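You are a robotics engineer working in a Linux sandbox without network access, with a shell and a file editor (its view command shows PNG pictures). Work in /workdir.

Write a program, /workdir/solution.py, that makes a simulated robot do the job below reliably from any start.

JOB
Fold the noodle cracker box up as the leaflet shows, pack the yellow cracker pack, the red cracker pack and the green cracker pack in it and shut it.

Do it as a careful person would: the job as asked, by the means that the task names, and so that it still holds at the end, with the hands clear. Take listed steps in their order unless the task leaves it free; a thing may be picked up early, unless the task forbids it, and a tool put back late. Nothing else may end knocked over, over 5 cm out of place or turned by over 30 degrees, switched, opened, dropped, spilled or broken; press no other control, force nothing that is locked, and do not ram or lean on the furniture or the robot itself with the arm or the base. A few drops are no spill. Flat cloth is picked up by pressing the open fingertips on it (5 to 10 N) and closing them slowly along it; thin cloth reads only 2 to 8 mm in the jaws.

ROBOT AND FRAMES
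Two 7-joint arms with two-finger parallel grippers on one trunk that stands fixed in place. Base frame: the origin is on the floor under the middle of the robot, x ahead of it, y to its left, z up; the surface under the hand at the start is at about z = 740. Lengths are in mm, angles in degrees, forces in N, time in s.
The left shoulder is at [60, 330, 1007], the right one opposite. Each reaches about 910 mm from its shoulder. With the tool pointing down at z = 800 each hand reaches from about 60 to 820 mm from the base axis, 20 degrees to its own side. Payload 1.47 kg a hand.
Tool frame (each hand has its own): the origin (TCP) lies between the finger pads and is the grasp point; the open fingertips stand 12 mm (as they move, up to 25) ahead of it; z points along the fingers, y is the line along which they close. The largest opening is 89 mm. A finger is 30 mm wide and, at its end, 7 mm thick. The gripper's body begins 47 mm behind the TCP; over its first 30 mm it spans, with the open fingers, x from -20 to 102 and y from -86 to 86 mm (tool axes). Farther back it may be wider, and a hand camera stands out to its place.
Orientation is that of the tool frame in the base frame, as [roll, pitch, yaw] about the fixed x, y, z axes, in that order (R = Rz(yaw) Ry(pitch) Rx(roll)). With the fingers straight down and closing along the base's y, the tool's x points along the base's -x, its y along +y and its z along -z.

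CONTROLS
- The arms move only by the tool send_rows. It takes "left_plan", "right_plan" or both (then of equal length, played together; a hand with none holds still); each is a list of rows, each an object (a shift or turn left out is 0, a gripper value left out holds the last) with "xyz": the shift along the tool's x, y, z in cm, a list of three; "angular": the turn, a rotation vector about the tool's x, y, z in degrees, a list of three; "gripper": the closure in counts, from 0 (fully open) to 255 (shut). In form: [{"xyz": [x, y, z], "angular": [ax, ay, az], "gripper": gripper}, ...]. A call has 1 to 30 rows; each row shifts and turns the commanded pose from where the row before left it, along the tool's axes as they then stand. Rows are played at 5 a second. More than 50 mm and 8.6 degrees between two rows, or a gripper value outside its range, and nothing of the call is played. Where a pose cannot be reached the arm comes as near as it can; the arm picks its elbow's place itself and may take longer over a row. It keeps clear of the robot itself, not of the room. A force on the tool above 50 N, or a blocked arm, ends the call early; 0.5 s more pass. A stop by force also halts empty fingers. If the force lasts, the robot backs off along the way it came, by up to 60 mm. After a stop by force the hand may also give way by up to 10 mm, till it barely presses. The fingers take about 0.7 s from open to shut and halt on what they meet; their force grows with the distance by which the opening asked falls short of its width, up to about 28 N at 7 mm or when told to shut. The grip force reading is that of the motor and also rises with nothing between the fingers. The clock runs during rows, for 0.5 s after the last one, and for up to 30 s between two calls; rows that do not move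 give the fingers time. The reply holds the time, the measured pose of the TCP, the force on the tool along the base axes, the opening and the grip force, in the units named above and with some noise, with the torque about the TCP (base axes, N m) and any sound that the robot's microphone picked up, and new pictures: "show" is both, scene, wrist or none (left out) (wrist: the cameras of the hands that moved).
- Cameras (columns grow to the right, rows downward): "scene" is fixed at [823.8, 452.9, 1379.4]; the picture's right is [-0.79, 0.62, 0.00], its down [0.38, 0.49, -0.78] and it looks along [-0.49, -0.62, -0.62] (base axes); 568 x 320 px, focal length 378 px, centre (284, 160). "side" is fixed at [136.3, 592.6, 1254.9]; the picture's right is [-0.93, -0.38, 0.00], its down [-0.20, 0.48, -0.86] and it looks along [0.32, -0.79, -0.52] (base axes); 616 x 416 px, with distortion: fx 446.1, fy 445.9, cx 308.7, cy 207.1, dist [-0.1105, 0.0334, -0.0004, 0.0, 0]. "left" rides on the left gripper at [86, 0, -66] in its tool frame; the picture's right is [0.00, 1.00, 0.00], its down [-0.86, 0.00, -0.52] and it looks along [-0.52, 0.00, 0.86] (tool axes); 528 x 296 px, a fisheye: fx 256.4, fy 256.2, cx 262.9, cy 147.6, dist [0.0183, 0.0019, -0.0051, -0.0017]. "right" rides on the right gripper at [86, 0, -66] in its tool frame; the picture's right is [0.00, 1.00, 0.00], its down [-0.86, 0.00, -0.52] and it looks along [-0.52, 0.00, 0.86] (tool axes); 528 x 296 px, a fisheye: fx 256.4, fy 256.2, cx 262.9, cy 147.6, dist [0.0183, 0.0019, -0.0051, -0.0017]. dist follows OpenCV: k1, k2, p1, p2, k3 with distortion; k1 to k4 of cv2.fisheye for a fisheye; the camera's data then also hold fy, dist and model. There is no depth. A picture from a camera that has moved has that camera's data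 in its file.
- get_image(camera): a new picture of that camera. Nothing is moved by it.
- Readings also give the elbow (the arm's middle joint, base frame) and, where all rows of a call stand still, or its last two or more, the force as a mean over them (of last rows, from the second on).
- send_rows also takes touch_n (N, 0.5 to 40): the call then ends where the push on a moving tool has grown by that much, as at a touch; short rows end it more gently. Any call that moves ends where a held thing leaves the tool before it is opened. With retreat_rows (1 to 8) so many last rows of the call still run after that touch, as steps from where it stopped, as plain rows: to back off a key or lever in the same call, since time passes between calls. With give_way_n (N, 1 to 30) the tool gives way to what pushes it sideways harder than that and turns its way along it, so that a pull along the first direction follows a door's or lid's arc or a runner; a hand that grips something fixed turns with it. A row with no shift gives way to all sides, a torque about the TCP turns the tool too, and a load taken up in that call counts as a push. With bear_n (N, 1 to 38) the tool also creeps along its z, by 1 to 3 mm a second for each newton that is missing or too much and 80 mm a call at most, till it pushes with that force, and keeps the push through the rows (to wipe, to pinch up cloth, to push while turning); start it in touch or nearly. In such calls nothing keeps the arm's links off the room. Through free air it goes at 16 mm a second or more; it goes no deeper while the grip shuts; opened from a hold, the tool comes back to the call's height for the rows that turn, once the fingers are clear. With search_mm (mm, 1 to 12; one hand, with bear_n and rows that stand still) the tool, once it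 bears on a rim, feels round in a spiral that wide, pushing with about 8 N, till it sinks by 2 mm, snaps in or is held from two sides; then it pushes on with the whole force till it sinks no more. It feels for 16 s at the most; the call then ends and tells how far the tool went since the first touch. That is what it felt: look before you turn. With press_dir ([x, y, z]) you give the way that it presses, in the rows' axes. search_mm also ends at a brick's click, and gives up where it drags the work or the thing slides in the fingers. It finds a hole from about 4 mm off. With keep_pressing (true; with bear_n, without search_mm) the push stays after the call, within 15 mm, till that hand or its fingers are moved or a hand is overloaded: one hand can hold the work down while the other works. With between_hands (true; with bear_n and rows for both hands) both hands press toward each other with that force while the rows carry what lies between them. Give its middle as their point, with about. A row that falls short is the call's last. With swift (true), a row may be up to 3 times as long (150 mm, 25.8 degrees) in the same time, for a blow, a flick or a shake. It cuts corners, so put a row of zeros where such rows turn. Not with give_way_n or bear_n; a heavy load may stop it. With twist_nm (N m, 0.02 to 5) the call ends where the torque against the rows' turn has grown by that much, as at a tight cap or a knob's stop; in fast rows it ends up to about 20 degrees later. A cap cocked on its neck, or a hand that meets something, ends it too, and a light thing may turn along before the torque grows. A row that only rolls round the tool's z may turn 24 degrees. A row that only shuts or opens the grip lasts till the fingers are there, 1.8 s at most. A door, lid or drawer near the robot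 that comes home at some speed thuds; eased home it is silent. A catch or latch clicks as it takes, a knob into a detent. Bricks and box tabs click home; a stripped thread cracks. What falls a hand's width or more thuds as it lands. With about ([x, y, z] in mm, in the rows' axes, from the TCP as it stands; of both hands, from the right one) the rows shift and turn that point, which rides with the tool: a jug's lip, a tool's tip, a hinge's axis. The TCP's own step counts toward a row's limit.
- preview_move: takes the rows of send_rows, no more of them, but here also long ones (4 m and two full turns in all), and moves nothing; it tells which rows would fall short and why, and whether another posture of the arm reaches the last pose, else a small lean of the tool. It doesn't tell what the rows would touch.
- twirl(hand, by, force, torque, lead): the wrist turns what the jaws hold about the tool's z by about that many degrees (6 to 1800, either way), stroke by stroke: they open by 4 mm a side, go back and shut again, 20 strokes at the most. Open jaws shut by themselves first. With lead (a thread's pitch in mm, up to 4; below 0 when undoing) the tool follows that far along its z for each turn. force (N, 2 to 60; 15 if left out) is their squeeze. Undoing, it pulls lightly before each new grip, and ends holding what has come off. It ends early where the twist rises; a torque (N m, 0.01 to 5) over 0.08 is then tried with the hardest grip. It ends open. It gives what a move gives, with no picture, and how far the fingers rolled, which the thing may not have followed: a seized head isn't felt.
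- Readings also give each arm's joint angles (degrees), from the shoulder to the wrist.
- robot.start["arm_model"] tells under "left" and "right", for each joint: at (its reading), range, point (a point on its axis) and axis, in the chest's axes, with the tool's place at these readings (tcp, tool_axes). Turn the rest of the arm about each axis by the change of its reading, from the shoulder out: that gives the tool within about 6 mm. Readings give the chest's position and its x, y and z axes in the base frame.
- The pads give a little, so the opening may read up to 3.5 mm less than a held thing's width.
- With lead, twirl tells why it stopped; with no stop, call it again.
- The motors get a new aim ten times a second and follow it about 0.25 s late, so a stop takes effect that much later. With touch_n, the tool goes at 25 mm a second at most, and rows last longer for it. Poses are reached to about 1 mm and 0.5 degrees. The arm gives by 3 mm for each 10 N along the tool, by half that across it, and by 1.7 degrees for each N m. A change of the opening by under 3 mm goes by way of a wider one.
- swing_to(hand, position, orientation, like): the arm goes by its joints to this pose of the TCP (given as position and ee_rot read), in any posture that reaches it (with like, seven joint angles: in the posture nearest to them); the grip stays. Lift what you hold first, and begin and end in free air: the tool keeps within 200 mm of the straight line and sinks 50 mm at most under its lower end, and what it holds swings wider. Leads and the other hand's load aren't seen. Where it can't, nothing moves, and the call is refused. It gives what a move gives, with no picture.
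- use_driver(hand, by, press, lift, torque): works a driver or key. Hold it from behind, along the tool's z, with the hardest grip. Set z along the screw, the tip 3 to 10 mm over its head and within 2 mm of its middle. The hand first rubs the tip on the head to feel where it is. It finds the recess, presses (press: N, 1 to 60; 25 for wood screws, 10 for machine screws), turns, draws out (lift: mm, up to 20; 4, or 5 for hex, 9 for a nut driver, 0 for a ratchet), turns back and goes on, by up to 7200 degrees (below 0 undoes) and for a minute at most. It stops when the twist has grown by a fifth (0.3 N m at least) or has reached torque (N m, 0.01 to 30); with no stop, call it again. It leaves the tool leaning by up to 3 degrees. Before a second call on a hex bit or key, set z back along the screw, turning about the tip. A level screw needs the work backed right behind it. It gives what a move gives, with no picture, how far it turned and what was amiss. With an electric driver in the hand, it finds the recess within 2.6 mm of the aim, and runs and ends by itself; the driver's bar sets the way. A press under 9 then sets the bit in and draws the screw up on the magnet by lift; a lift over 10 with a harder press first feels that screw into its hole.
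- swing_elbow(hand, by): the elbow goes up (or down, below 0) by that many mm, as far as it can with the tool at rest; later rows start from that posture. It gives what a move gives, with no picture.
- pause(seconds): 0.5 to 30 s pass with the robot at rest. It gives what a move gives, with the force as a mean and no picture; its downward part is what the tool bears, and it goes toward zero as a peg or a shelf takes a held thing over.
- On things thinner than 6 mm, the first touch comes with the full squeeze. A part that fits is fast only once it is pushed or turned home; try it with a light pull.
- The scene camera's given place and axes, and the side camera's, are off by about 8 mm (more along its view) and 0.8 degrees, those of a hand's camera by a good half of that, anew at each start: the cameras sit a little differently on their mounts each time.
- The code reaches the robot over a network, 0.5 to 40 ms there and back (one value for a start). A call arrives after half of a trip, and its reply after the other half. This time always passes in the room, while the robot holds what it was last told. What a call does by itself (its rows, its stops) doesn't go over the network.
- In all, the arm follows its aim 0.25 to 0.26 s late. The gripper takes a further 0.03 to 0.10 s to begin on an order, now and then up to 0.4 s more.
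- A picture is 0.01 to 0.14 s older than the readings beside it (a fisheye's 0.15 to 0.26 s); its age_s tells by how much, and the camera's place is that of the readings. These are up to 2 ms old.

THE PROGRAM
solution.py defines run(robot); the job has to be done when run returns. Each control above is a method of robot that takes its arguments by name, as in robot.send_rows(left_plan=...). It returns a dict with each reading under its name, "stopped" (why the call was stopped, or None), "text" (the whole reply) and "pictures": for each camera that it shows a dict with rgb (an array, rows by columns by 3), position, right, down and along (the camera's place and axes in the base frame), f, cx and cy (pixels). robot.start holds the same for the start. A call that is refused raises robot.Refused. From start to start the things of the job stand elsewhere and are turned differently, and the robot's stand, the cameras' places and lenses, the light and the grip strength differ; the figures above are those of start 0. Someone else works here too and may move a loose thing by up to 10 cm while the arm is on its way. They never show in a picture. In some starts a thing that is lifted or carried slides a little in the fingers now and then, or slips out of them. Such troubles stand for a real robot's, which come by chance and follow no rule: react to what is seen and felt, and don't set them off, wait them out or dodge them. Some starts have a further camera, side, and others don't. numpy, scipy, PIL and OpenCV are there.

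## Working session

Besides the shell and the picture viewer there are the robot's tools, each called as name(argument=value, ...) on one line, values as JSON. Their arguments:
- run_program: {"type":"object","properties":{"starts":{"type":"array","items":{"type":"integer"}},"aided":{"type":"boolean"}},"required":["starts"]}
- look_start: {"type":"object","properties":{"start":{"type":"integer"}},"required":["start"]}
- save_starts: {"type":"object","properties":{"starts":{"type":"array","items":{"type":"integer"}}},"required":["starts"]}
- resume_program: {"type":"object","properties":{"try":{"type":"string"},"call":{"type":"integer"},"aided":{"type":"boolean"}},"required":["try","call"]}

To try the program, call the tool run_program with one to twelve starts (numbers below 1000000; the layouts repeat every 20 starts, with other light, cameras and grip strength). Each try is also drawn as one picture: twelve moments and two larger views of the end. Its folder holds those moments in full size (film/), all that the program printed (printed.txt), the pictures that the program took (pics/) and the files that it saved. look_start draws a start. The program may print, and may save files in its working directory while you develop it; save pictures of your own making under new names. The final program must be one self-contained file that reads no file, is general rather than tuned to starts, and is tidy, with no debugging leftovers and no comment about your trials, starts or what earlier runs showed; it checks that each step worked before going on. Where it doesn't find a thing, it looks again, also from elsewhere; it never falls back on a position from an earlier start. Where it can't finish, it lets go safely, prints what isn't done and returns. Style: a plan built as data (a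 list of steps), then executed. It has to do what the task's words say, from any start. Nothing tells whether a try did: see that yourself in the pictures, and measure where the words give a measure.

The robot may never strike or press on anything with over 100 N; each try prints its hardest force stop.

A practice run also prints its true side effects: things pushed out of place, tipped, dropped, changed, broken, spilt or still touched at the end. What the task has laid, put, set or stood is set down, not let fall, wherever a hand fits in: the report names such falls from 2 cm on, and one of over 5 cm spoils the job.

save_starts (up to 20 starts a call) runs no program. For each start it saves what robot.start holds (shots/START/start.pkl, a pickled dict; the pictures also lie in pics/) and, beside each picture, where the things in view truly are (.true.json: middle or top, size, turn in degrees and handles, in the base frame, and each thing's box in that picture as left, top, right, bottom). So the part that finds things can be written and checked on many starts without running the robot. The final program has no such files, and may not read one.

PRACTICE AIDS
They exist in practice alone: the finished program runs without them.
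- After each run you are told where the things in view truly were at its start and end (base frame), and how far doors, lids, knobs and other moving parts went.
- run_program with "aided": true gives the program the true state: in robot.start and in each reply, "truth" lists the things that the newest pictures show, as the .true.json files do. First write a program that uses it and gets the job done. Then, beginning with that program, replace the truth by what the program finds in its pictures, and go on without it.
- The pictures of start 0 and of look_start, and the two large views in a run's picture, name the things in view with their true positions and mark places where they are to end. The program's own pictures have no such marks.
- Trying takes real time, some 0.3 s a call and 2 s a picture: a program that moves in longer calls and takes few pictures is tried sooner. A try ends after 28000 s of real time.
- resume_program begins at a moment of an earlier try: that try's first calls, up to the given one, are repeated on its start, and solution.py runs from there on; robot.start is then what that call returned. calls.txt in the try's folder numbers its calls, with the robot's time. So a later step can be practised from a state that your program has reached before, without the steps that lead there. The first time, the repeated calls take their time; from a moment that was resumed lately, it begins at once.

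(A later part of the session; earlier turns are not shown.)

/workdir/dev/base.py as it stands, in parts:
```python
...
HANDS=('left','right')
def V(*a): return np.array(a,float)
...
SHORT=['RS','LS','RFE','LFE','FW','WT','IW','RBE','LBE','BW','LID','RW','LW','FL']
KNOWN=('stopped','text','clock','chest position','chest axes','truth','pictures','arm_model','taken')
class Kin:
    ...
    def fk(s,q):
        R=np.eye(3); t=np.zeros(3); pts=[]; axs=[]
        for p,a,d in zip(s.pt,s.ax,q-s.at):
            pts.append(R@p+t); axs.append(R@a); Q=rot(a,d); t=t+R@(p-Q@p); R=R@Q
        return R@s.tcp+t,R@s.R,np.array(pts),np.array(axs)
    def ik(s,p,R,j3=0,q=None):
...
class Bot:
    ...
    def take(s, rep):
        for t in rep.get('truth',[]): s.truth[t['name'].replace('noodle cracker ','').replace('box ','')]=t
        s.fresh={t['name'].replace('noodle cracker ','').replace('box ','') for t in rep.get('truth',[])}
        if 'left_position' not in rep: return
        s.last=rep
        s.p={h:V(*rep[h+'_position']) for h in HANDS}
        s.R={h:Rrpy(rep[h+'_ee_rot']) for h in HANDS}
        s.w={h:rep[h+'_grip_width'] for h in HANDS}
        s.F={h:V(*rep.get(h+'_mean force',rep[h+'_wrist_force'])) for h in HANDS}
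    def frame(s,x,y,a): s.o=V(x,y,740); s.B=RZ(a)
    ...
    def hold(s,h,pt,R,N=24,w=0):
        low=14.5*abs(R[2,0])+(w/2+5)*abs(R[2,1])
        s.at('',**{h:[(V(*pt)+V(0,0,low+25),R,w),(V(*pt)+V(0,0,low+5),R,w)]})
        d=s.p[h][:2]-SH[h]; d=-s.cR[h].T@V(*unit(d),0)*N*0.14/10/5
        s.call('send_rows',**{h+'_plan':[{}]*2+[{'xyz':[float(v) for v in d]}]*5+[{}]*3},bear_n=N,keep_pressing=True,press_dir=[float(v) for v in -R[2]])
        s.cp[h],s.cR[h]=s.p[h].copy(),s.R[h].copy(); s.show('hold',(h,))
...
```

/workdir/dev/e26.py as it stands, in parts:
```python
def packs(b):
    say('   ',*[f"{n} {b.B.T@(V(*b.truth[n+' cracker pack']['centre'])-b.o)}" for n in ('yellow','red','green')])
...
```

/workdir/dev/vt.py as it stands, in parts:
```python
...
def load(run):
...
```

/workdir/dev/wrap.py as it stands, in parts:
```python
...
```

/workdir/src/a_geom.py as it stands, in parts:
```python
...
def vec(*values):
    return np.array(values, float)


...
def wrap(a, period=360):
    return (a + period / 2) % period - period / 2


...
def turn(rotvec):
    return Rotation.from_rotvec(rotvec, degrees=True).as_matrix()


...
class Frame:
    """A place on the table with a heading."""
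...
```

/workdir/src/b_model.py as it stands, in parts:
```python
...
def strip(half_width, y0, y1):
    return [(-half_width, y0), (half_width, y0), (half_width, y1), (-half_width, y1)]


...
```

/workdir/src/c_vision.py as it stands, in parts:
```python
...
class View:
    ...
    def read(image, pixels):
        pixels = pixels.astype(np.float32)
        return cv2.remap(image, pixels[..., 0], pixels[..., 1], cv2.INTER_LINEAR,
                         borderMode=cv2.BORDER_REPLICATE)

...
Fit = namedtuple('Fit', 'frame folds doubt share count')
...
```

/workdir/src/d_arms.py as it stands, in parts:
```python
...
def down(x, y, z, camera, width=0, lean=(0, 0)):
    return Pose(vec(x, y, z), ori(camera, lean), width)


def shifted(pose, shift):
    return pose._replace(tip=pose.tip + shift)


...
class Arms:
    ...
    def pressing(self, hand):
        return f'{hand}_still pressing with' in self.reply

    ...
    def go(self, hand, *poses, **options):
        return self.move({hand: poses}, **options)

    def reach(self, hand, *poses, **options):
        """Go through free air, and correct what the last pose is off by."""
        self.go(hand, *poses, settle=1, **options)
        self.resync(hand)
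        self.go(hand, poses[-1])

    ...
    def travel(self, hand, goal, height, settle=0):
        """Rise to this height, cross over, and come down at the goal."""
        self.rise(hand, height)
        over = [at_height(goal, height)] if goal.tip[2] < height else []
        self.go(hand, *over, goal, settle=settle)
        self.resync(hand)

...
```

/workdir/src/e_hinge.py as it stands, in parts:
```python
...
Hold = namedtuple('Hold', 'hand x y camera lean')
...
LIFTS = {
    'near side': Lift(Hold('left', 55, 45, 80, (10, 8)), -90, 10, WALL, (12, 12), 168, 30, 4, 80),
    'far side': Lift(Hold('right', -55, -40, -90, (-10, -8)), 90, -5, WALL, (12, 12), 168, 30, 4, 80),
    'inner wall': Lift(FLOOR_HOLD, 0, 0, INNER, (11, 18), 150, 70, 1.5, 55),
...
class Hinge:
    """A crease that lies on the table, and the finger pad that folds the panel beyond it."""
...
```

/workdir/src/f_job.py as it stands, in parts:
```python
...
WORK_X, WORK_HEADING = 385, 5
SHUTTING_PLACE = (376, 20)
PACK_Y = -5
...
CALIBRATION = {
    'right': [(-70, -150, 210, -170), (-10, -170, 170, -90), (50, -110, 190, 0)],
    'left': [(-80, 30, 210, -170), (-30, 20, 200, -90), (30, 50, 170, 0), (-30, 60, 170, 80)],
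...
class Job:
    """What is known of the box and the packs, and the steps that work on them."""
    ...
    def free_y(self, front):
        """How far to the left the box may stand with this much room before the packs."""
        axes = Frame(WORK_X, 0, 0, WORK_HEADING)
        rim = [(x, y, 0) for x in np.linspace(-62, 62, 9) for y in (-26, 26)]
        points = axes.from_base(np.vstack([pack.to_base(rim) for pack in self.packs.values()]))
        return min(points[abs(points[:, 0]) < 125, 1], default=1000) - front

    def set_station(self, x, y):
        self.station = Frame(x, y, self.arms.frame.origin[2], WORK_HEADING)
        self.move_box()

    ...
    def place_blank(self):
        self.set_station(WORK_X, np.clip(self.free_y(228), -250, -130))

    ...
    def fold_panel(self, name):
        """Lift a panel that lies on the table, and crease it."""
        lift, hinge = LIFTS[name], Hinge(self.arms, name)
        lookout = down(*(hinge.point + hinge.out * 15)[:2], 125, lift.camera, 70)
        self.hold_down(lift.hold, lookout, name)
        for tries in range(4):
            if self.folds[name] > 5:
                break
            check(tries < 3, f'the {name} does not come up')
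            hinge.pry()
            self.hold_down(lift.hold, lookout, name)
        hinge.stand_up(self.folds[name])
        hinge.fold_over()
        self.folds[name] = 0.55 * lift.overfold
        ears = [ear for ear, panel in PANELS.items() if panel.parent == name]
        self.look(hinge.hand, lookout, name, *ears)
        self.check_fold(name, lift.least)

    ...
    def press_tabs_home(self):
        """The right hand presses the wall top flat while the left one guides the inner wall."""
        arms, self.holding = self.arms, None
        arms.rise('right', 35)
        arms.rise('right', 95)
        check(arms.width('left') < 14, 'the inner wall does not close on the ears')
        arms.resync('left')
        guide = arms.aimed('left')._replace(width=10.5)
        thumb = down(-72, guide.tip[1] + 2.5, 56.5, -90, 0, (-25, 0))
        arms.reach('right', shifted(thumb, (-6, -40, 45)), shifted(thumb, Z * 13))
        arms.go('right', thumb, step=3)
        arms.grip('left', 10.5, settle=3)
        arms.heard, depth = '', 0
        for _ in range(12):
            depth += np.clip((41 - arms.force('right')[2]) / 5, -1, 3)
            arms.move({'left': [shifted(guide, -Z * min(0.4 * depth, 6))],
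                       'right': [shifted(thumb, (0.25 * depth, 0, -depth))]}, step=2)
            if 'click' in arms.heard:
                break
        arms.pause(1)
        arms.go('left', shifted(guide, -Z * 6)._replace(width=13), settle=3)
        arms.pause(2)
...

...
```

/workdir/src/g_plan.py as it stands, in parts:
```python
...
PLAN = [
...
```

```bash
        arms.go('right', shifted(thumb, Z * 13), shifted(thumb, (-18, -80, 60)), step=15)
        return 'click' in arms.heard

    def lock_front_wall(self):
        lookout = down(20, 150, 125, 0, 60)
        self.hold_down(FLOOR_HOLD, lookout, 'front wall', 'inner wall')
        for name in ('near side', 'far side'):
            if self.folds[name] < 87:
                self.square_side(name)
        self.roll_inner_wall()
        clicked = self.press_tabs_home()
        self.let_go()
        before = self.folds
        self.folds = {**before, **LOCKED_FRONT}
        self.look('left', lookout, 'front wall')
        if self.folds['front wall'] < 80 or not clicked:
            self.folds = {**before, 'wall top': 30}
            raise Trouble('the tabs are not in their slots')
        self.folds.update(LOCKED_FRONT)
        self.loose -= set(LOCKED_FRONT)
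        self.locked = True

    def make_room_for_lid(self):
        self.set_station(WORK_X, np.clip(self.free_y(135), -150, -110))

    def raise_back_wall(self):
        """Swing the back wall up and crease the lid, holding them by the near wing."""
        arms = self.arms
        self.pinch_front(55)
        arms.travel('right', down(-105, -220, 130, 0, 70), self.headroom)
        self.look('right', down(-105, -200, 130, 90, 70))

        def pose(back_wall, lid, width, away=0):
            axes = ori(90, (0, back_wall + lid - 35))
            x = -LID_X - 8 * (width > 50)
            return Pose(on_lid(back_wall, lid, 95, 16) + X * x - axes[:, 2] * away, axes, width)

        start = self.folds['back wall'], self.folds['lid']
        arms.reach('right', pose(*start, 70, 70), pose(*start, 70), step=20)
        arms.go('right', pose(*start, 30), pose(*start, 0), step=3, settle=3)
        check(arms.width('right') > 1.5, 'the wing is not in the fingers')
        self.headroom = 240
        way = [pose(angle, start[1] * (92 - angle) / 92, 0)
               for angle in (10, 20, 30, 40, 50, 60, 70, 80, 88, 92) if angle > start[0]]
        arms.go('right', *way, step=12, settle=10)
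        arms.go('right', *[pose(angle, 95 - angle, 0) for angle in (80, 70, 60, 50, 42, 36)],
                step=10, settle=10)
        arms.go('right', pose(40, 48, 0), pose(43, 33, 0), step=12)
        arms.go('right', pose(43, 33, 30), pose(43, 33, 70), step=5, settle=2)
        arms.go('right', pose(43, 33, 70, 70))
        self.let_go()
        self.folds.update({'back wall': 38, 'lid': 25})
        self.look('right', down(-170, -130, 240, 180), 'back wall', 'lid')
        self.check_fold('back wall', 25)
        self.check_fold('lid', 12)

    def over_pack(self, colour, height, width):
        """The left hand above a pack, its camera as nearly toward the box as the wrist allows."""
        pack = self.packs[colour]
        middle = outward('left', down(*pack.origin, 0))
        camera = min((c for c in (pack.heading, pack.heading + 180) if abs(wrap(c - middle)) < 160),
                     key=lambda c: abs(wrap(c + 100)))
        return self.arms.from_base(down(*pack.origin + Z * height, camera, width))

    def look_at_packs(self, colours):
        """The places of these packs in the box, as x, y and turn."""
        self.arms.travel('left', down(0, PACK_Y, 125, -90, 70), 110, settle=1)
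        view, places = self.view('left'), []
        for colour in colours:
            check(self.see_pack(view, colour, 60), f'the {colour} pack does not lie in the box')
            x, y, _ = self.arms.frame.from_base(self.packs[colour].origin)
            places.append((x, y, wrap(self.packs[colour].heading - self.arms.frame.heading - 90, 180)))
        return places

    def pick_pack(self, colour, grip):
        """Take a pack with the fingertips this high up its sides; gives the pose it was taken in."""
        arms, height = self.arms, 135
        for _ in range(6):
            expected = self.packs[colour]
            arms.travel('left', self.over_pack(colour, height, 62), 60, settle=1)
            if not self.see_pack(self.view('left'), colour, 120):
                self.search_packs([colour])
            if np.linalg.norm(self.packs[colour].origin - expected.origin) > 25:
                height = 135
            elif height > 60:
                height = 55
            else:
                break
        pose = self.over_pack(colour, grip, 62)
        arms.reach('left', at_height(pose, pose.tip[2] + 24))
        check(arms.go('left', pose, touch=6), f'the fingers do not fit over the {colour} pack')
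        arms.grip('left', 44, settle=4)
        pose = arms.aimed('left')
        if not 47 < arms.width('left') < 56:
            arms.grip('left', 70)
            raise Trouble(f'the {colour} pack is not in the fingers')
        return pose

    def set_down(self, pose):
        """Lower what the left hand holds till it lies, and let go of it."""
        arms = self.arms
        if not arms.go('left', shifted(pose, Z * 6), touch=8, carrying=True):
            check(arms.actual('left').tip[2] < pose.tip[2] + 14, 'the pack does not go in')
        arms.go('left', shifted(pose, -Z), step=2, touch=4, carrying=True)
        arms.grip('left', 57, settle=3)
        arms.rise('left', 70)

    def carry_pack(self, colour, taken, slot):
        """Carry the pack low, lift it over the wall, and see how it lies in the fingers."""
        arms = self.arms
        over, way = shifted(slot, Z * 53), [shifted(taken, Z * 27)]
        if taken.tip[1] > 215:
            part = (taken.tip[1] - 190) / (taken.tip[1] - slot.tip[1])
            way.append(over._replace(tip=way[0].tip + (slot.tip - taken.tip) * (part, part, 0)))
        arms.go('left', *way, at_height(way[-1], over.tip[2]), over, step=25, settle=1, carrying=True)
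        check(arms.width('left') > 47, f'the {colour} pack has slipped out')
        arms.resync('left')
        expected = Frame(*arms.frame.to_base((slot.tip[0], PACK_Y, CARD + 53)), arms.frame.heading + 90)
        place, share = fit_pack(self.view('left'), colour, expected)
        if share > 0.6:
            slid = arms.frame.from_base(place.origin)[1] - PACK_Y
            slot = shifted(slot, -Y * slid)
        arms.go('left', at_height(slot, over.tip[2]), carrying=True)
        self.set_down(slot)

    def put_pack(self, colour, x):
        arms = self.arms
        self.clear_hands()
        self.look('left', down(30, 110, 135, 0, 62))
        grip = 11 if x == 0 else 7
        taken = self.pick_pack(colour, grip)
        try:
            self.carry_pack(colour, taken, down(x, PACK_Y, CARD + grip, -90, 44))
        except Trouble:
            if arms.width('left') > 47:
                arms.rise('left', taken.tip[2] + 62)
                arms.reach('left', at_height(taken, arms.aimed('left').tip[2]))
                self.set_down(taken)
            raise
        self.packs[colour] = Frame(*arms.frame.to_base((x, PACK_Y, CARD)), arms.frame.heading + 90)
        (at_x, at_y, turned), = self.look_at_packs([colour])
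        check(abs(at_x - x) < 9 and abs(at_y - PACK_Y) < 7 and abs(turned) < 7,
              f'the {colour} pack lies askew')

    def spread_packs(self, *colours):
        """Open the fingers between two packs, to make room for the third."""
        arms = self.arms
        self.look('left', down(30, 110, 135, 0, 62))
        places = self.look_at_packs(colours)
        pose = down(np.mean([x for x, _, _ in places]), PACK_Y, 14, -90)
        arms.reach('left', at_height(pose, 60), at_height(pose, 30))
        check(arms.go('left', pose, touch=8), 'the fingers do not fit between the packs')
        arms.go('left', *[down(0, PACK_Y, 14, -90, width) for width in (20, 35, 45, 52, 58)], settle=3)
        places = self.look_at_packs(colours)
        check(all(abs(x) > 60 for x, _, _ in places), 'the packs are not far enough apart')

    def bring_box_forward(self):
        self.set_station(*SHUTTING_PLACE)

    def tuck_wings(self):
        """Both hands squeeze the wings in, and take the lid down by them."""
        arms, start = self.arms, (self.folds['back wall'], self.folds['lid'])

        def both(*stages, **options):
            ways = {hand: [] for hand in HANDS}
            for back_wall, lid, x, inside, shift in stages:
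                for hand, sign in zip(HANDS, (1, -1)):
                    tip = on_lid(back_wall, lid, 125, inside) + (sign * (x + 14.1), 0, -3.3) + shift
                    ways[hand].append(Pose(tip, ori(180, (sign * 13, 0)), 0))
            arms.move(ways, **options)

        ahead = on_lid(*start, 125, 18)[1] + 60
        arms.travel('left', down(100, 60, self.headroom, 0), self.headroom)
        arms.travel('left', down(145, ahead, 220, 180), 220)
        both((*start, 135, 18, (0, 55, 20)), settle=1)
        arms.resync(*HANDS)
        both((*start, 131, 18, 0), step=20)
        both((*start, 117, 18, 0), (*start, 107, 21, 0), (*start, 94.5, 23, 0), step=5, settle=2)
        check(arms.force('left')[0] > 2.5 and arms.force('right')[0] < -2.5, 'the wings are not between the hands')
        both(*[(back_wall, lid, 94.5, 23, Y * lead) for back_wall, lid, lead in (
            (42, 38, 0), (48, 50, 0), (57, 51, 0), (65, 52, 0), (74, 53, 0), (82, 54, 1),
            (90, 56, 2), (90, 64, 3), (90, 71, 3), (90, 78, 3)) if back_wall + lid > sum(start)], step=6)
        both((90, 78, 102, 23, Y * 3), (90, 78, 125, 23, (0, 3, 5)), (90, 78, 130, 23, (0, 3, 60)), step=10)
        self.folds.update({'back wall': 90, 'lid': 80, 'near wing': 89, 'far wing': 89,
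                           'near back ear': 90, 'far back ear': 90})
        self.loose = {'back wall', 'lid'}
        arms.travel('left', down(100, 150, 200, 180), 200)

    def shut_lid(self):
        arms, lookout = self.arms, down(-90, 10, 170, 180)
        self.clear_hands()
        self.look('right', down(-170, -130, 240, 180), 'back wall', 'lid')
        if self.folds['back wall'] + self.folds['lid'] < 160:
            self.tuck_wings()
        self.headroom = 150
        self.look('right', lookout, 'lid')
        self.check_fold('lid', 68)
        arms.travel('right', down(-20, 45, 110, 180), self.headroom)
        check(arms.go('right', down(-20, 45, 49.5, 180), step=5, settle=5, touch=20)
              or arms.actual('right').tip[2] < 53, 'something keeps the lid from shutting')
        self.folds['lid'] = 90
        self.look('right', lookout, 'lid')
        self.check_fold('lid', 86)
E
cat > src/g_plan.py <<'E'

# --------------------------------------------------------------- the plan

PLAN = [
    ('find the blank and the packs', Job.survey),
    ('slide the blank to where both hands reach it', Job.place_blank),
    ('calibrate the hand cameras', Job.calibrate),
    ('fold up the near side', Job.fold_panel, 'near side'),
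    ('fold up the far side', Job.fold_panel, 'far side'),
    ('turn in the far front ear', Job.fold_ear, 'far front ear'),
    ('turn in the near front ear', Job.fold_ear, 'near front ear'),
    ('crease the inner wall', Job.fold_panel, 'inner wall'),
    ('raise the front wall', Job.raise_front_wall),
    ('fold the inner wall over the ears and lock its tabs', Job.lock_front_wall),
    ('move the box to where both hands reach the lid', Job.make_room_for_lid),
    ('turn in the near back ear', Job.fold_ear, 'near back ear'),
    ('turn in the far back ear', Job.fold_ear, 'far back ear'),
    ('crease the far wing', Job.fold_panel, 'far wing'),
    ('crease the near wing', Job.fold_panel, 'near wing'),
    ('crease the flap', Job.fold_panel, 'flap'),
    ('raise the back wall and the lid', Job.raise_back_wall),
    ('pack the yellow pack', Job.put_pack, 'yellow', -40),
    ('pack the red pack', Job.put_pack, 'red', 40),
    ('make room between them', Job.spread_packs, 'yellow', 'red'),
    ('pack the green pack', Job.put_pack, 'green', 0),
    ('move the box to where both hands reach the wings', Job.bring_box_forward),
    ('shut the lid with its wings and flap inside', Job.shut_lid),
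]
ATTEMPTS = 4


def attempt(job, goal, action, *arguments):
    """Do one step; after a trouble, let go, find the box again and start the step anew."""
    for tries in range(ATTEMPTS):
        try:
            if tries and job.station:
                job.clear_hands()
                job.find_box('left', down(30, 80, 190, 0, 60))
            if job.station and job.arms.frame.gap(job.station) > 30:
                job.move_box()
            action(job, *arguments)
            return True
        except Trouble as trouble:
            print(f'Could not {goal}: {trouble}.')
    return False


def run(robot):
    job, steps = Job(robot), list(PLAN)
    while steps and attempt(job, *steps[0]):
        steps.pop(0)
    try:
        job.let_go()
    except Trouble as trouble:
        print(f'Could not raise the hands: {trouble}.')
    print('Not done: ' + '; '.join(step[0] for step in steps) if steps else 'The box is packed and shut.')
E
cat > dev/wrap.py <<'E'

# ======================= development wrapper =======================
import pickle, sys, traceback, time
np.set_printoptions(suppress=True, precision=1, linewidth=250)
_LOG = open('log.txt', 'a')
def say(*a): print(*a, file=_LOG, flush=True)
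_TN = {'right side':'near side','left side':'far side','right front ear':'near front ear','left front ear':'far front ear','front wall':'front wall','wall top':'wall top','inner wall':'inner wall','right back ear':'near back ear','left back ear':'far back ear','back wall':'back wall','lid':'lid','right lid wing':'near wing','left lid wing':'far wing','lid flap':'flap'}
_SH = dict(zip(_TN.values(), 'NS FS NFE FFE FW WT IW NBE FBE BW LID NW FWG FL'.split()))
class _D: n = 0; clock = 0; folds = {}; fresh = set(); frame = None; packs = {}; tilt = 0; views = []; job = None; states = {}; hist = []
def _take(rep):
    _D.clock = rep.get('clock', _D.clock); _D.fresh = set()
    for t in rep.get('truth') or []:
        n = t['name'].replace('noodle cracker box ', '')
        if n in _TN and 'now' in t: _D.folds[_TN[n]] = t['now']; _D.fresh.add(_TN[n])
        if t['name'] == 'noodle cracker box': _D.frame = Frame(*t['centre'][:2], 740, t['yaw'] % 360 - 180); _D.tilt = t['tilt']
        if t['name'].endswith('cracker pack'): _D.packs[t['name'].split()[0]] = (Frame(*t['centre'][:2], t['centre'][2] - 10, t['yaw']), t['tilt'])
def _where():
    f = [s for s in traceback.extract_stack() if s.name not in ('move','go','reach','call','rise','grip','travel','pause','_where','send','<lambda>','both','view','_view','_find_box')]
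    return f"{f[-1].name[:11]}:{f[-1].lineno}"
def _truth(a):
    if not _D.frame: return ''
    return f" box{a.frame.from_base(_D.frame.origin)[:2]}{wrap(_D.frame.heading - a.frame.heading):.0f}" + (f"/{_D.tilt}" if _D.tilt else '') + ' ' + ' '.join(f"{_SH[k]}{'=' if k in _D.fresh else '?'}{_D.folds[k]:.0f}" for k in _SH if abs(_D.folds.get(k, 0)) > 0.6 and not (_D.job.locked and k in LOCKED_FRONT and k != 'wall top'))
_call = Arms.call
def call(self, control, **kw):
    _call(self, control, **kw); _D.n += 1; r = self.reply; _take(r)
    hs = [h for h in HANDS if h + '_plan' in kw or kw.get('hand') == h] or HANDS
    line = f"{_D.n:3d} {_D.clock:4.0f} {_where():16s}" + ''.join(f" {h[0].upper()}{self.actual(h).tip} F{self.force(h)} w{self.width(h):.0f}" for h in hs) + _truth(self)
    for h in hs:
        q = np.array(r[h + '_joint angles']); m = np.minimum(q - [-175,-116,-175,-3,-175,-95,-175], [175,118,175,181,175,178,175] - q)
        if m.min() < 4: line += f' {h[0]}j{m.argmin() + 1}={q[m.argmin()]}'
    for k in r:
        if 'out of reach' in k: line += ' REACH ' + k[:5] + str(r[k])[:90]
    if r.get('stopped'): line += ' STOP' + r['stopped'][10:70]
    if r.get('heard'): line += ' HEARD ' + r['heard']
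    say(line)
Arms.call = call
_view0 = Arms.view
class _R:
    def __init__(s, r): s.r = r; s.start = r.start; s.Refused = r.Refused
    def __getattr__(s, k): return getattr(s.r, k)
    def get_image(s, **kw):
        rep = s.r.get_image(**kw); _D.n += 1; _take(rep); return rep
def _view(self, hand, mount):
    v = _view0(self, hand, mount); j = _D.job
    p = dict(v.picture); p['rgb'] = cv2.imencode('.png', np.asarray(p['rgb']))[1]
    T = lambda f: f and (*f.origin, f.heading)
    _D.views.append(dict(n=_D.n, where=_where(), hand=hand, picture=p, blobs=v.blobs, mount=mount, frame=T(self.frame), folds=dict(j.folds), loose=sorted(j.loose), tframe=T(_D.frame), tfolds=dict(_D.folds), fresh=set(_D.fresh), tpacks={c: (T(f), t) for c, (f, t) in _D.packs.items()}, packs={c: T(f) for c, f in j.packs.items()}))
    return v
Arms.view = _view
_measure = measure_box
def measure_box(view, frame, folds, loose, unsure):
    t0 = time.time(); fit = _measure(view, frame, folds, loose, unsure); _D.views[-1]['unsure'] = unsure
    line = f"  V{len(_D.views) - 1} {view.hand[0]} share {fit.share:.2f} n{fit.count} {time.time() - t0:.1f}s doubt{fit.doubt[:3]}"
    bad = False
    if _D.frame:
        e = _D.frame.from_base(fit.frame.origin)[:2]; a = wrap(fit.frame.heading - _D.frame.heading); line += f" err{e}{a:.1f}"
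        bad = np.abs(e).max() > (4 if _D.job.mounts['left'].any() else 14) or abs(a) > 2.5 or fit.share <= 0.5
    for name, d in zip(loose, fit.doubt[3:]):
        if d < 4 or name in unsure:
            t = _D.folds.get(name) if name in _D.fresh else None
            off = t is not None and abs(t - fit.folds[name]) > 7; bad |= off
            line += f" {_SH[name]}{'*' * (name in unsure)}{fit.folds[name]:.0f}" + (f"({t:.0f})" if t is not None else '') + '!' * off
    say(line + ' BAD' * bool(bad))
    if bad and CRUTCH:
        return Fit(Frame(*_D.frame.origin[:2], frame.origin[2], _D.frame.heading), {**fit.folds, **{k: _D.folds[k] for k in _D.fresh}}, np.zeros(len(fit.doubt)), 1, 100)
    return fit
_fit_pack = fit_pack; _depth = [0]
_find_pack = find_pack
def _pack_line(tag, colour, f, extra=''):
    t = _D.packs.get(colour)
    say(f"  V{len(_D.views) - 1} {tag} {colour} " + ('none' if not f else f"at{_D.job.arms.frame.from_base(f.origin)}" + (f" err{t[0].from_base(f.origin)}{wrap(f.heading - t[0].heading, 180):.1f} tilt{t[1]}" if t else '')) + extra)
def find_pack(view, colour, middle, reach):
    _depth[0] += 1; f = _find_pack(view, colour, middle, reach); _depth[0] -= 1
    if not f or reach > 200: _pack_line('find', colour, f)
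    return f
def fit_pack(view, colour, frame):
    f, s = _fit_pack(view, colour, frame)
    if not _depth[0]: _pack_line('fit', colour, f, f' share {s:.2f}')
    return f, s
def _state(j):
    T = lambda f: f and (*f.origin, f.heading)
    return dict(mounts=j.mounts, folds=dict(j.folds), loose=set(j.loose), station=T(j.station), holding=j.holding and tuple(j.holding) if isinstance(j.holding, tuple) else j.holding, locked=j.locked, headroom=j.headroom, packs={c: T(f) for c, f in j.packs.items()}, frame=T(j.arms.frame), aim={h: tuple(p) for h, p in j.arms.aim.items()}, pos=j.arms.reply['left_position'], q=j.arms.reply['right_joint angles'], n=_D.n, tfolds=dict(_D.folds))
def _restore(j, s):
    F = lambda t: t and Frame(*t)
    j.mounts, j.folds, j.loose, j.station, j.locked, j.headroom = s['mounts'], s['folds'], s['loose'], F(s['station']), s['locked'], s['headroom']
    j.holding = Hold(*s['holding']) if isinstance(s['holding'], tuple) else s['holding']
    j.packs = {c: F(t) for c, t in s['packs'].items()}; j.arms.frame = F(s['frame']); j.arms.aim = {h: Pose(*p) for h, p in s['aim'].items()}; _D.n = s['n']; _D.folds.update(s['tfolds'])
def _save(): pickle.dump(dict(views=_D.views, states=_D.states), open('log.pkl', 'wb'))
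_init = Job.__init__
def _job_init(self, robot):
    _init(self, _R(robot)); _D.job = self; _take(robot.start)
    if robot.start['clock'] > 1:
        import glob
        best = min(((np.abs(np.subtract(s['pos'], robot.start['left_position'])).sum() + np.abs(np.subtract(s['q'], robot.start['right_joint angles'])).sum(), k, i, s)
                    for i, f in enumerate(sorted(glob.glob(f'/workdir/runs/{RESUME}*/log.pkl'))) for k, s in pickle.load(open(f, 'rb'))['states'].items() if abs(s['clock'] - robot.start['clock']) < 8), key=lambda t: t[:3])
        _restore(self, best[3]); _take(robot.start); say('resumed at step', best[1], 'mismatch', best[0])
        PLAN[:] = [s for s in PLAN if _ALL.index(s) >= best[1]]
Job.__init__ = _job_init
_ALL = list(PLAN); PLAN[:] = PLAN[:LAST + 1]
_attempt = attempt
def attempt(job, goal, *rest):
    k = [s[0] for s in _ALL].index(goal); _D.states[k] = dict(_state(job), clock=_D.clock); _save()
    say(f"## {k} {goal} call {_D.n} t {_D.clock:.0f} frame {job.arms.frame.origin} {job.arms.frame.heading:.1f}" + _truth(job.arms))
    return _attempt(job, goal, *rest)
_print = print
def print(*a): say('!!', *a)
_run = run
def run(robot):
    try: _run(robot)
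    except Exception: say('!! CRASH', traceback.format_exc())
    finally:
        j = _D.job; _D.states[LAST + 1] = dict(_state(j), clock=_D.clock); _save()
        say('## end', f'{_D.clock:.0f}', _truth(j.arms), {c: (j.arms.frame.from_base(f.origin), t) for c, (f, t) in _D.packs.items()}, 'mounts', j.mounts)
E
cat > mk.sh <<'E'
#!/bin/bash
# ./mk.sh            final build;   ./mk.sh dev CRUTCH LAST ATTEMPTS [RESUME]
cd /workdir; python3 - "$@" <<'P'
import sys,glob
s='\n'.join(open(f).read().rstrip('\n')+'\n' for f in sorted(glob.glob('src/*.py')))
a=sys.argv[1:]
if a: s+=f"\nCRUTCH, LAST, ATTEMPTS, RESUME = {a[1]}, {a[2]}, {a[3]}, '{a[4] if len(a)>4 else ''}'\n"+open('dev/wrap.py').read()
open('solution.py','w').write(s); compile(s,'solution.py','exec'); print(len(s.splitlines()),'lines')
P
E
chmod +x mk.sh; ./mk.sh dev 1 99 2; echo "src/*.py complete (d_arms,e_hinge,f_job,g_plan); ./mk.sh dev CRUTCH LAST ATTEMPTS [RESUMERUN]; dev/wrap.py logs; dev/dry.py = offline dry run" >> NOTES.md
```

```text
1566 lines
```

```bash
cd /workdir; cat > dev/dry.py <<'E'
import sys,glob,pickle,json,os,traceback
os.chdir('/tmp')
B={}; exec(open('/workdir/dev/base.py').read(),B)
exec('\n'.join(open(f).read() for f in sorted(glob.glob('/workdir/src/*.py'))))
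np.set_printoptions(suppress=True,precision=0,linewidth=200)
S=int(sys.argv[1]); st=pickle.load(open(f'/workdir/shots/{S}/start.pkl','rb'))
T={}
for f in glob.glob(f'/workdir/shots/{S}/pics/*.true.json'):
    d=json.load(open(f)); d=d if isinstance(d,list) else d.get('things',d)
    for t in d: T[t['name']]=t
class Fake:
    class Refused(Exception): pass
    def __init__(s):
        s.start=st; s.p={h:vec(*st[h+'_position']) for h in HANDS}; s.R={h:B['Rrpy'](st[h+'_ee_rot']) for h in HANDS}; s.w={h:88.6 for h in HANDS}; s.t=0; s.press=set(); s.n=0; s.pics=0
        s.kin={h:B['Kin'](st['arm_model'][h],vec(*st['chest position'])) for h in HANDS}; s.said=set(); s.goal=''
    def rep(s):
        s.n+=1; r={'stopped':None,'clock':s.t,'heard':'click'}
        for h in HANDS:
            r.update({h+'_position':list(s.p[h]),h+'_ee_rot':B['rpy'](s.R[h]),h+'_grip_width':s.w[h],h+'_wrist_force':[0,0,10]})
            if h in s.press: r[h+'_still pressing with']=24
        return r
    def chk(s,h):
        q,e=s.kin[h].ik(s.p[h],s.R[h]); rng=s.kin[h].rng; m=np.minimum(q-rng[:,0],rng[:,1]-q); key=(s.goal,h)
        if (e>1 or m.min()<6) and key not in s.said: s.said.add(key); print('   IK',s.goal,h,s.p[h],'err',round(e,1),q)
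        w={k:s.p[k]-s.R[k][:,2]*200 for k in HANDS}; d=np.linalg.norm(w['left']-w['right'])
        if d<150 and (s.goal,'d') not in s.said: s.said.add((s.goal,'d')); print('   close',s.goal,round(d))
    def send_rows(s,left_plan=None,right_plan=None,**kw):
        for h,pl in (('left',left_plan),('right',right_plan)):
            if pl is None: continue
            assert 1<=len(pl)<=30; s.press.discard(h); json.dumps(pl)
            for i,r in enumerate(pl):
                x=vec(*r.get('xyz',(0,0,0)))*10; a=vec(*r.get('angular',(0,0,0))); assert np.linalg.norm(x)<=50 and np.linalg.norm(a)<=8.6,(x,a)
                s.p[h]=s.p[h]+s.R[h]@x; s.R[h]=s.R[h]@turn(a)
                if 'gripper' in r: s.w[h]=88.7-0.348*r['gripper']
                if i%4==3 or i==len(pl)-1: s.chk(h)
            if kw.get('keep_pressing'): s.press.add(h)
        s.t+=0.5+0.2*len(left_plan or right_plan); return s.rep()
    def swing_to(s,hand,position,orientation,like): s.p[hand]=vec(*position); s.R[hand]=B['Rrpy'](orientation); return s.rep()
    def pause(s,seconds): s.t+=seconds; return s.rep()
    def get_image(s,camera): s.pics+=1; return {'pictures':{camera:st['pictures'][camera]}}
R=Fake(); J=[]
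def check(c,m):
    if not c: print('      (check)',m)
b=T['noodle cracker box']
search_box=lambda v,f,*a:Frame(*b['centre'][:2],740,b['yaw']%360-180)
fit_box=lambda v,f,folds,*a:Fit(f,folds,np.zeros(9),1,200)
def measure_box(v,f,folds,loose,unsure):
    folds=dict(folds)
    if 'pry' in J: J.remove('pry'); folds[unsure[0]]=17
    return Fit(f,folds,np.zeros(3+len(loose)),1,200)
_pry=Hinge.pry
def pry(s): _pry(s); J.append('pry')
Hinge.pry=pry; Hinge.push=lambda s:15
def find_pack(v,c,m,r):
    t=T.get(c+' cracker pack'); return job.packs.get(c) or Frame(*t['centre'][:2],740,t['yaw'])
fit_pack=lambda v,c,f:(f,1)
job=Job(R)
for goal,act,*a in PLAN:
    R.goal=goal[:28]; t=R.t; act(job,*a)
    if len(sys.argv)>2: print(f'{R.t-t:5.0f}s',goal)
print(S,'time',round(R.t),'calls',R.n,'pics',R.pics)
E
python3 dev/dry.py 18 v; for s in 8 2 16; do python3 dev/dry.py $s | grep -v check; done
```

```text
   IK find the blank and the packs right [ 466. -398. 1023.] err 0.0 [-10. -13.   0. 121.   0.  72. 170.]
    3s find the blank and the packs
   29s slide the blank to where both hands reach it
   27s calibrate the hand cameras
   IK fold up the near side right [ 263. -237.  790.] err 0.0 [ 25. -32.   0. 180.  -2.  29. 113.]
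   45s fold up the near side
   IK fold up the far side left [ 503. -235.  888.] err 5.3 [ 52.  72.   0.  17.  -0.  91. 146.]
   IK fold up the far side right [ 330. -286.  779.] err 0.0 [ 12. -17.   0. 175.  32.  12.  66.]
   47s fold up the far side
   IK turn in the far front ear right [ 327. -287.  809.] err 0.0 [  8. -28.   0. 176.  19.  23.  76.]
   28s turn in the far front ear
   16s turn in the near front ear
   31s crease the inner wall
      (check) the inner wall is not in the fingers
   close raise the front wall 144
   11s raise the front wall
   IK fold the inner wall over the right [ 295. -199.  868.] err 17.1 [ 35. -55.   0. 181. -24.  33. 139.]
   38s fold the inner wall over the ears and lock its tabs
      (check) the front wall is not in the fingers
   11s move the box to where both hands reach the lid
      (check) the front wall is not in the fingers
   IK turn in the near back ear right [ 253. -233.  828.] err 0.0 [ 26. -41.   0. 176.   1.  46.  71.]
   24s turn in the near back ear
   17s turn in the far back ear
   close crease the far wing 148
   39s crease the far wing
   IK crease the near wing right [ 293. -358.  790.] err 0.0 [ -7. -29.   0. 178.   1.  27.  77.]
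   close crease the near wing 146
   39s crease the near wing
   close crease the flap 141
   48s crease the flap
      (check) the front wall is not in the fingers
      (check) the wing is not in the fingers
   IK raise the back wall and the  right [ 227. -289. 1009.] err 0.0 [  14.  -66.    0.  155.    0.   91. -171.]
   43s raise the back wall and the lid
   IK find the blank and the packs left [ 496.  348. 1048.] err 0.0 [ -2.  -8.   0. 113.   0.  76. 178.]
   close raise the front wall 145
   IK fold the inner wall over the right [297. -86. 836.] err 0.0 [ 49. -19.   0. 165. -50.  23. 179.]
   IK turn in the near back ear right [ 253. -199.  790.] err 0.0 [ 34. -26.   0. 175.   1.  31.  78.]
   close crease the far wing 148
   IK crease the near wing right [ 293. -324.  790.] err 0.0 [  1. -29.   0. 179.   0.  27.  86.]
   close crease the near wing 146
   close crease the flap 141
   IK find the blank and the packs left [ 472.  354. 1048.] err 0.0 [ -3. -13.   0. 117.   0.  76. 177.]
   IK calibrate the hand cameras right [ 331. -282.  977.] err 0.0 [ 10. -40.   0. 150.  -0.  71. 175.]
   close raise the front wall 145
   IK fold the inner wall over the right [295. -89. 866.] err 0.0 [ 51. -26.   0. 165. -40.  29. 169.]
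   IK turn in the near back ear right [ 253. -199.  788.] err 0.0 [ 34. -25.   0. 175.   1.  31.  78.]
   close crease the far wing 148
   IK crease the near wing right [ 293. -324.  788.] err 0.0 [  1. -28.   0. 179.   0.  27.  86.]
   close crease the near wing 146
   close crease the flap 141
   IK find the blank and the packs right [ 576. -316. 1005.] err 0.0 [   2.    8.    0.  101.   -0.   71. -178.]
   IK fold up the near side right [ 263. -202.  790.] err 0.0 [ 33. -27.   0. 177.  -3.  27. 120.]
   IK fold up the far side right [ 327. -250.  779.] err 0.0 [ 20. -16.   0. 175.  30.  10.  75.]
   IK turn in the far front ear right [ 327. -250.  809.] err 0.0 [ 16. -26.   0. 176.  18.  20.  85.]
   close raise the front wall 145
   IK fold the inner wall over the right [ 294. -163.  868.] err 0.0 [ 41. -45.   0. 178. -30.  30. 150.]
   IK turn in the near back ear right [ 253. -199.  790.] err 0.0 [ 34. -26.   0. 175.   1.  31.  78.]
   close crease the far wing 148
   IK crease the near wing right [ 293. -324.  790.] err 0.0 [  1. -29.   0. 179.   0.  27.  86.]
   close crease the near wing 146
   close crease the flap 141Traceback (most recent call last):
  File "/workdir/dev/dry.py", line 59, in <module>
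    R.goal=goal[:28]; t=R.t; act(job,*a)
                             ~~~^^^^^^^^
  File "<string>", line 1325, in put_pack
  File "<string>", line 1290, in pick_pack
Trouble: the yellow pack is not in the fingers
Traceback (most recent call last):
  File "/workdir/dev/dry.py", line 59, in <module>
    R.goal=goal[:28]; t=R.t; act(job,*a)
                             ~~~^^^^^^^^
  File "<string>", line 1325, in put_pack
  File "<string>", line 1290, in pick_pack
Trouble: the yellow pack is not in the fingers
Traceback (most recent call last):
  File "/workdir/dev/dry.py", line 59, in <module>
    R.goal=goal[:28]; t=R.t; act(job,*a)
                             ~~~^^^^^^^^
  File "<string>", line 1325, in put_pack
  File "<string>", line 1290, in pick_pack
Trouble: the yellow pack is not in the fingers
Traceback (most recent call last):
  File "/workdir/dev/dry.py", line 59, in <module>
    R.goal=goal[:28]; t=R.t; act(job,*a)
                             ~~~^^^^^^^^
  File "<string>", line 1325, in put_pack
  File "<string>", line 1290, in pick_pack
Trouble: the yellow pack is not in the fingers
```

```bash
cd /workdir; wc -l src/*.py; python3 - <<'E'
import os,pickle; os.chdir('/tmp')
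exec(open('/workdir/dev/base.py').read())
for S in (2,18,7):
    st=pickle.load(open(f'/workdir/shots/{S}/start.pkl','rb'))
    k=Kin(st['arm_model']['left'],V(*st['chest position']))
    print(st['chest position'], k.pt.round(0).tolist() if S==2 else k.pt[0])
for j4 in (-3,5,10,15,20,30,160,170,175,181):
    t,R,pts,ax=k.fk(V(0,0,0,j4,0,40,0)); w=t-R[:,2]*247
    print(j4, np.linalg.norm(pts[5]-pts[1]).round(), np.linalg.norm(w-pts[1]).round(), (pts[5]-t)@R)
for S in range(20):
    st=pickle.load(open(f'/workdir/shots/{S}/start.pkl','rb')); print(st['chest position'],end=' ')
E
```

```text
   87 src/a_geom.py
  111 src/b_model.py
  298 src/c_vision.py
  205 src/d_arms.py
  111 src/e_hinge.py
  580 src/f_job.py
   56 src/g_plan.py
 1448 total
[0.0, -0.1, 1006.9] [[60.0, 330.0, 1007.0], [60.0, 330.0, 1007.0], [10.0, 471.0, 1259.0], [60.0, 464.0, 1272.0], [401.0, 380.0, 1282.0], [401.0, 380.0, 1282.0], [472.0, 354.0, 1185.0]]
[0.2, 0.0, 1006.9] [  60.2  330.  1006.9]
[0.0, 0.1, 1007.0] [  60.   330.1 1007. ]
-3 632.0 684.0 [ -76.    -0.  -246.8]
5 641.0 696.0 [ -76.    -0.  -246.8]
10 645.0 702.0 [ -76.    -0.  -246.8]
15 647.0 706.0 [ -76.    -0.  -246.8]
20 649.0 710.0 [ -76.    -0.  -246.8]
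30 648.0 712.0 [ -76.    -0.  -246.8]
160 242.0 315.0 [ -76.    -0.  -246.8]
170 191.0 263.0 [ -76.    -0.  -246.8]
175 165.0 238.0 [ -76.    -0.  -246.8]
181 134.0 207.0 [ -76.    -0.  -246.8]
[-0.0, -0.0, 1006.9] [-0.2, -0.0, 1007.2] [0.0, -0.1, 1006.9] [0.1, -0.1, 1006.8] [-0.1, 0.2, 1007.1] [0.0, 0.2, 1006.8] [0.1, 0.1, 1007.1] [0.0, 0.1, 1007.0] [0.2, -0.1, 1007.1] [-0.0, 0.0, 1006.8] [0.2, -0.0, 1007.1] [-0.1, -0.1, 1007.0] [0.0, -0.1, 1006.9] [0.1, 0.0, 1006.9] [-0.0, 0.1, 1007.1] [0.1, 0.1, 1007.1] [-0.1, 0.1, 1007.1] [0.1, 0.0, 1007.2] [0.2, 0.0, 1006.9] [-0.1, -0.1, 1007.0] 
```

```bash
cd /workdir; python3 - <<'E'
import re
def sub(p,a,b,n=1):
    s=open(p).read(); assert s.count(a)>=1,(p,a); open(p,'w').write(s.replace(a,b))
H='src/e_hinge.py'; J='src/f_job.py'
sub(H,"Hold('left', 55, 45, 80, (10, 8)), -90, 10,","Hold('left', 55, 68, 70, (10, 8)), -90, 33,")
sub(H,"Hold('right', -55, -40, -90, (-10, -8)), 90, -5,","Hold('right', -50, -5, -90, (-10, -8)), 90, 33,")
sub(J,"[(-70, -150, 210, -170), (-10, -170, 170, -90), (50, -110, 190, 0)]","[(-60, -150, 210, -140), (10, -170, 170, -70), (50, -110, 190, 0), (0, -120, 190, 90)]")
sub(J,"self.set_station(WORK_X, np.clip(self.free_y(135), -150, -110))","self.set_station(WORK_X + 7, np.clip(self.free_y(124), -140, -110))")
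sub(J,"np.clip(self.free_y(228), -250, -130)","np.clip(self.free_y(226), -240, -130)")
sub(J,"down(-170, -130, 240, 180)","down(-165, -110, 240, 165)")
sub(J,"""        thumb = down(-72, guide.tip[1] + 2.5, 56.5, -90, 0, (-25, 0))
        arms.reach('right', shifted(thumb, (-6, -40, 45)), shifted(thumb, Z * 13))""","""        thumb = down(-72, guide.tip[1] + 2.5, 56.5, 90, 0, (-21, 6))
        arms.go('right', down(-40, -110, 100, -90), down(-80, -90, 100, 90))
        arms.reach('right', shifted(thumb, (-14, -40, 45)), shifted(thumb, Z * 13))""")
sub(J,"arms.go('right', shifted(thumb, Z * 13), shifted(thumb, (-18, -80, 60)), step=15)","arms.go('right', shifted(thumb, Z * 13), shifted(thumb, (-14, -40, 45)), down(-80, -110, 110, 90),\n                step=20)")
D='dev/dry.py'
sub(D,"        if (e>1 or m.min()<6)","        r=np.linalg.norm(s.kin[h].fk(q)[2][5]-s.kin[h].pt[0]); s.rr.setdefault(h,[]).append(r)\n        if (e>1 or m.min()<4)")
sub(D,"s.goal=''","s.goal=''; s.rr={}")
sub(D,"s.w[h]=88.7-0.348*r['gripper']","s.w[h]=52 if r['gripper']==128 else 88.7-0.348*r['gripper']")
sub(D,"    if len(sys.argv)>2: print(f'{R.t-t:5.0f}s',goal)","    x={h:(round(min(v)),round(max(v))) for h,v in R.rr.items() if min(v)<160 or max(v)>630}; R.rr={}\n    if x: print(f'{R.t-t:5.0f}s',goal,x)")
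sub(D,"if d<150","if d<138")
E
for s in 18 8 16; do python3 dev/dry.py $s | grep -v check; done
```

```text
   28s slide the blank to where both hands reach it {'left': (373, 641)}
   IK fold up the near side right [ 261. -212.  790.] err 0.0 [ 31. -29.   0. 178.  -3.  28. 119.]
   45s fold up the near side {'right': (146, 326)}
   47s fold up the far side {'left': (490, 631)}
   44s fold the inner wall over the ears and lock its tabs {'right': (157, 291)}
   24s turn in the near back ear {'right': (158, 306)}
   close crease the far wing 134
   IK crease the near wing right [ 300. -347.  790.] err 0.0 [ -4. -27.   0. 177.   1.  27.  80.]
   close crease the near wing 131
   39s crease the near wing {'right': (151, 371)}
   close crease the flap 133
   47s shut the lid with its wings and flap inside {'left': (373, 649)}
18 time 666 calls 416 pics 71
   IK find the blank and the packs left [ 496.  348. 1048.] err 0.0 [ -2.  -8.   0. 113.   0.  76. 178.]
   close crease the far wing 134
   IK crease the near wing right [ 300. -324.  790.] err 0.0 [  1. -27.   0. 177.   0.  27.  86.]
   close crease the near wing 131
   39s crease the near wing {'right': (151, 370)}
   close crease the flap 133
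   IK pack the red pack left [255. 237. 820.] err 0.0 [ 25. -41.   0. 177.   0.  43. -53.]
   25s pack the red pack {'left': (140, 537)}
   47s shut the lid with its wings and flap inside {'left': (373, 649)}
8 time 662 calls 416 pics 71
   IK find the blank and the packs right [ 576. -316. 1005.] err 0.0 [   2.    8.    0.  101.   -0.   71. -178.]
   close crease the far wing 134
   IK crease the near wing right [ 300. -324.  790.] err 0.0 [  1. -27.   0. 177.   0.  27.  86.]
   close crease the near wing 131
   39s crease the near wing {'right': (151, 371)}
   close crease the flap 133
   47s shut the lid with its wings and flap inside {'left': (373, 649)}
16 time 665 calls 416 pics 71
```

```bash
cd /workdir; cat > dev/sub.py <<'E'
H='/workdir/src/e_hinge.py'; J='/workdir/src/f_job.py'; A='/workdir/src/d_arms.py'; C='/workdir/src/c_vision.py'; P='/workdir/src/g_plan.py'; M='/workdir/src/b_model.py'; W='/workdir/dev/wrap.py'
def sub(p,a,b):
    s=open(p).read(); assert s.count(a)>=1,(p,a); open(p,'w').write(s.replace(a,b))
def body(p,name,new):
    import re
    s=open(p).read(); m=re.search(r'^( *)def '+name+r'\(.*?(?=^\1(?:def |# ----|@)|^(?:def|class|# ---)|\Z)',s,re.S|re.M); assert m,name
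    old=m.group(0); tail=old[len(old.rstrip('\n')):]
    open(p,'w').write(s.replace(old,new.strip('\n')+tail if new else ''))
E
python3 - <<'E'
exec(open('/workdir/dev/sub.py').read())
sub(J,"SHUTTING_PLACE = (376, 20)","SHUTTING_PLACE = (372, 35)")
sub(J,"hinge.out * 15","hinge.out * 25")
sub(J,"arms.travel('left', down(145, ahead, 220, 180), 220)","arms.travel('left', down(140, ahead + 10, 205, 180), 205)")
E
python3 dev/dry.py 18 | tail -3; ./mk.sh dev 1 99 2
```

```text
      (check) the wings are not between the hands
   47s shut the lid with its wings and flap inside {'left': (365, 637)}
18 time 666 calls 416 pics 71
1568 lines
```

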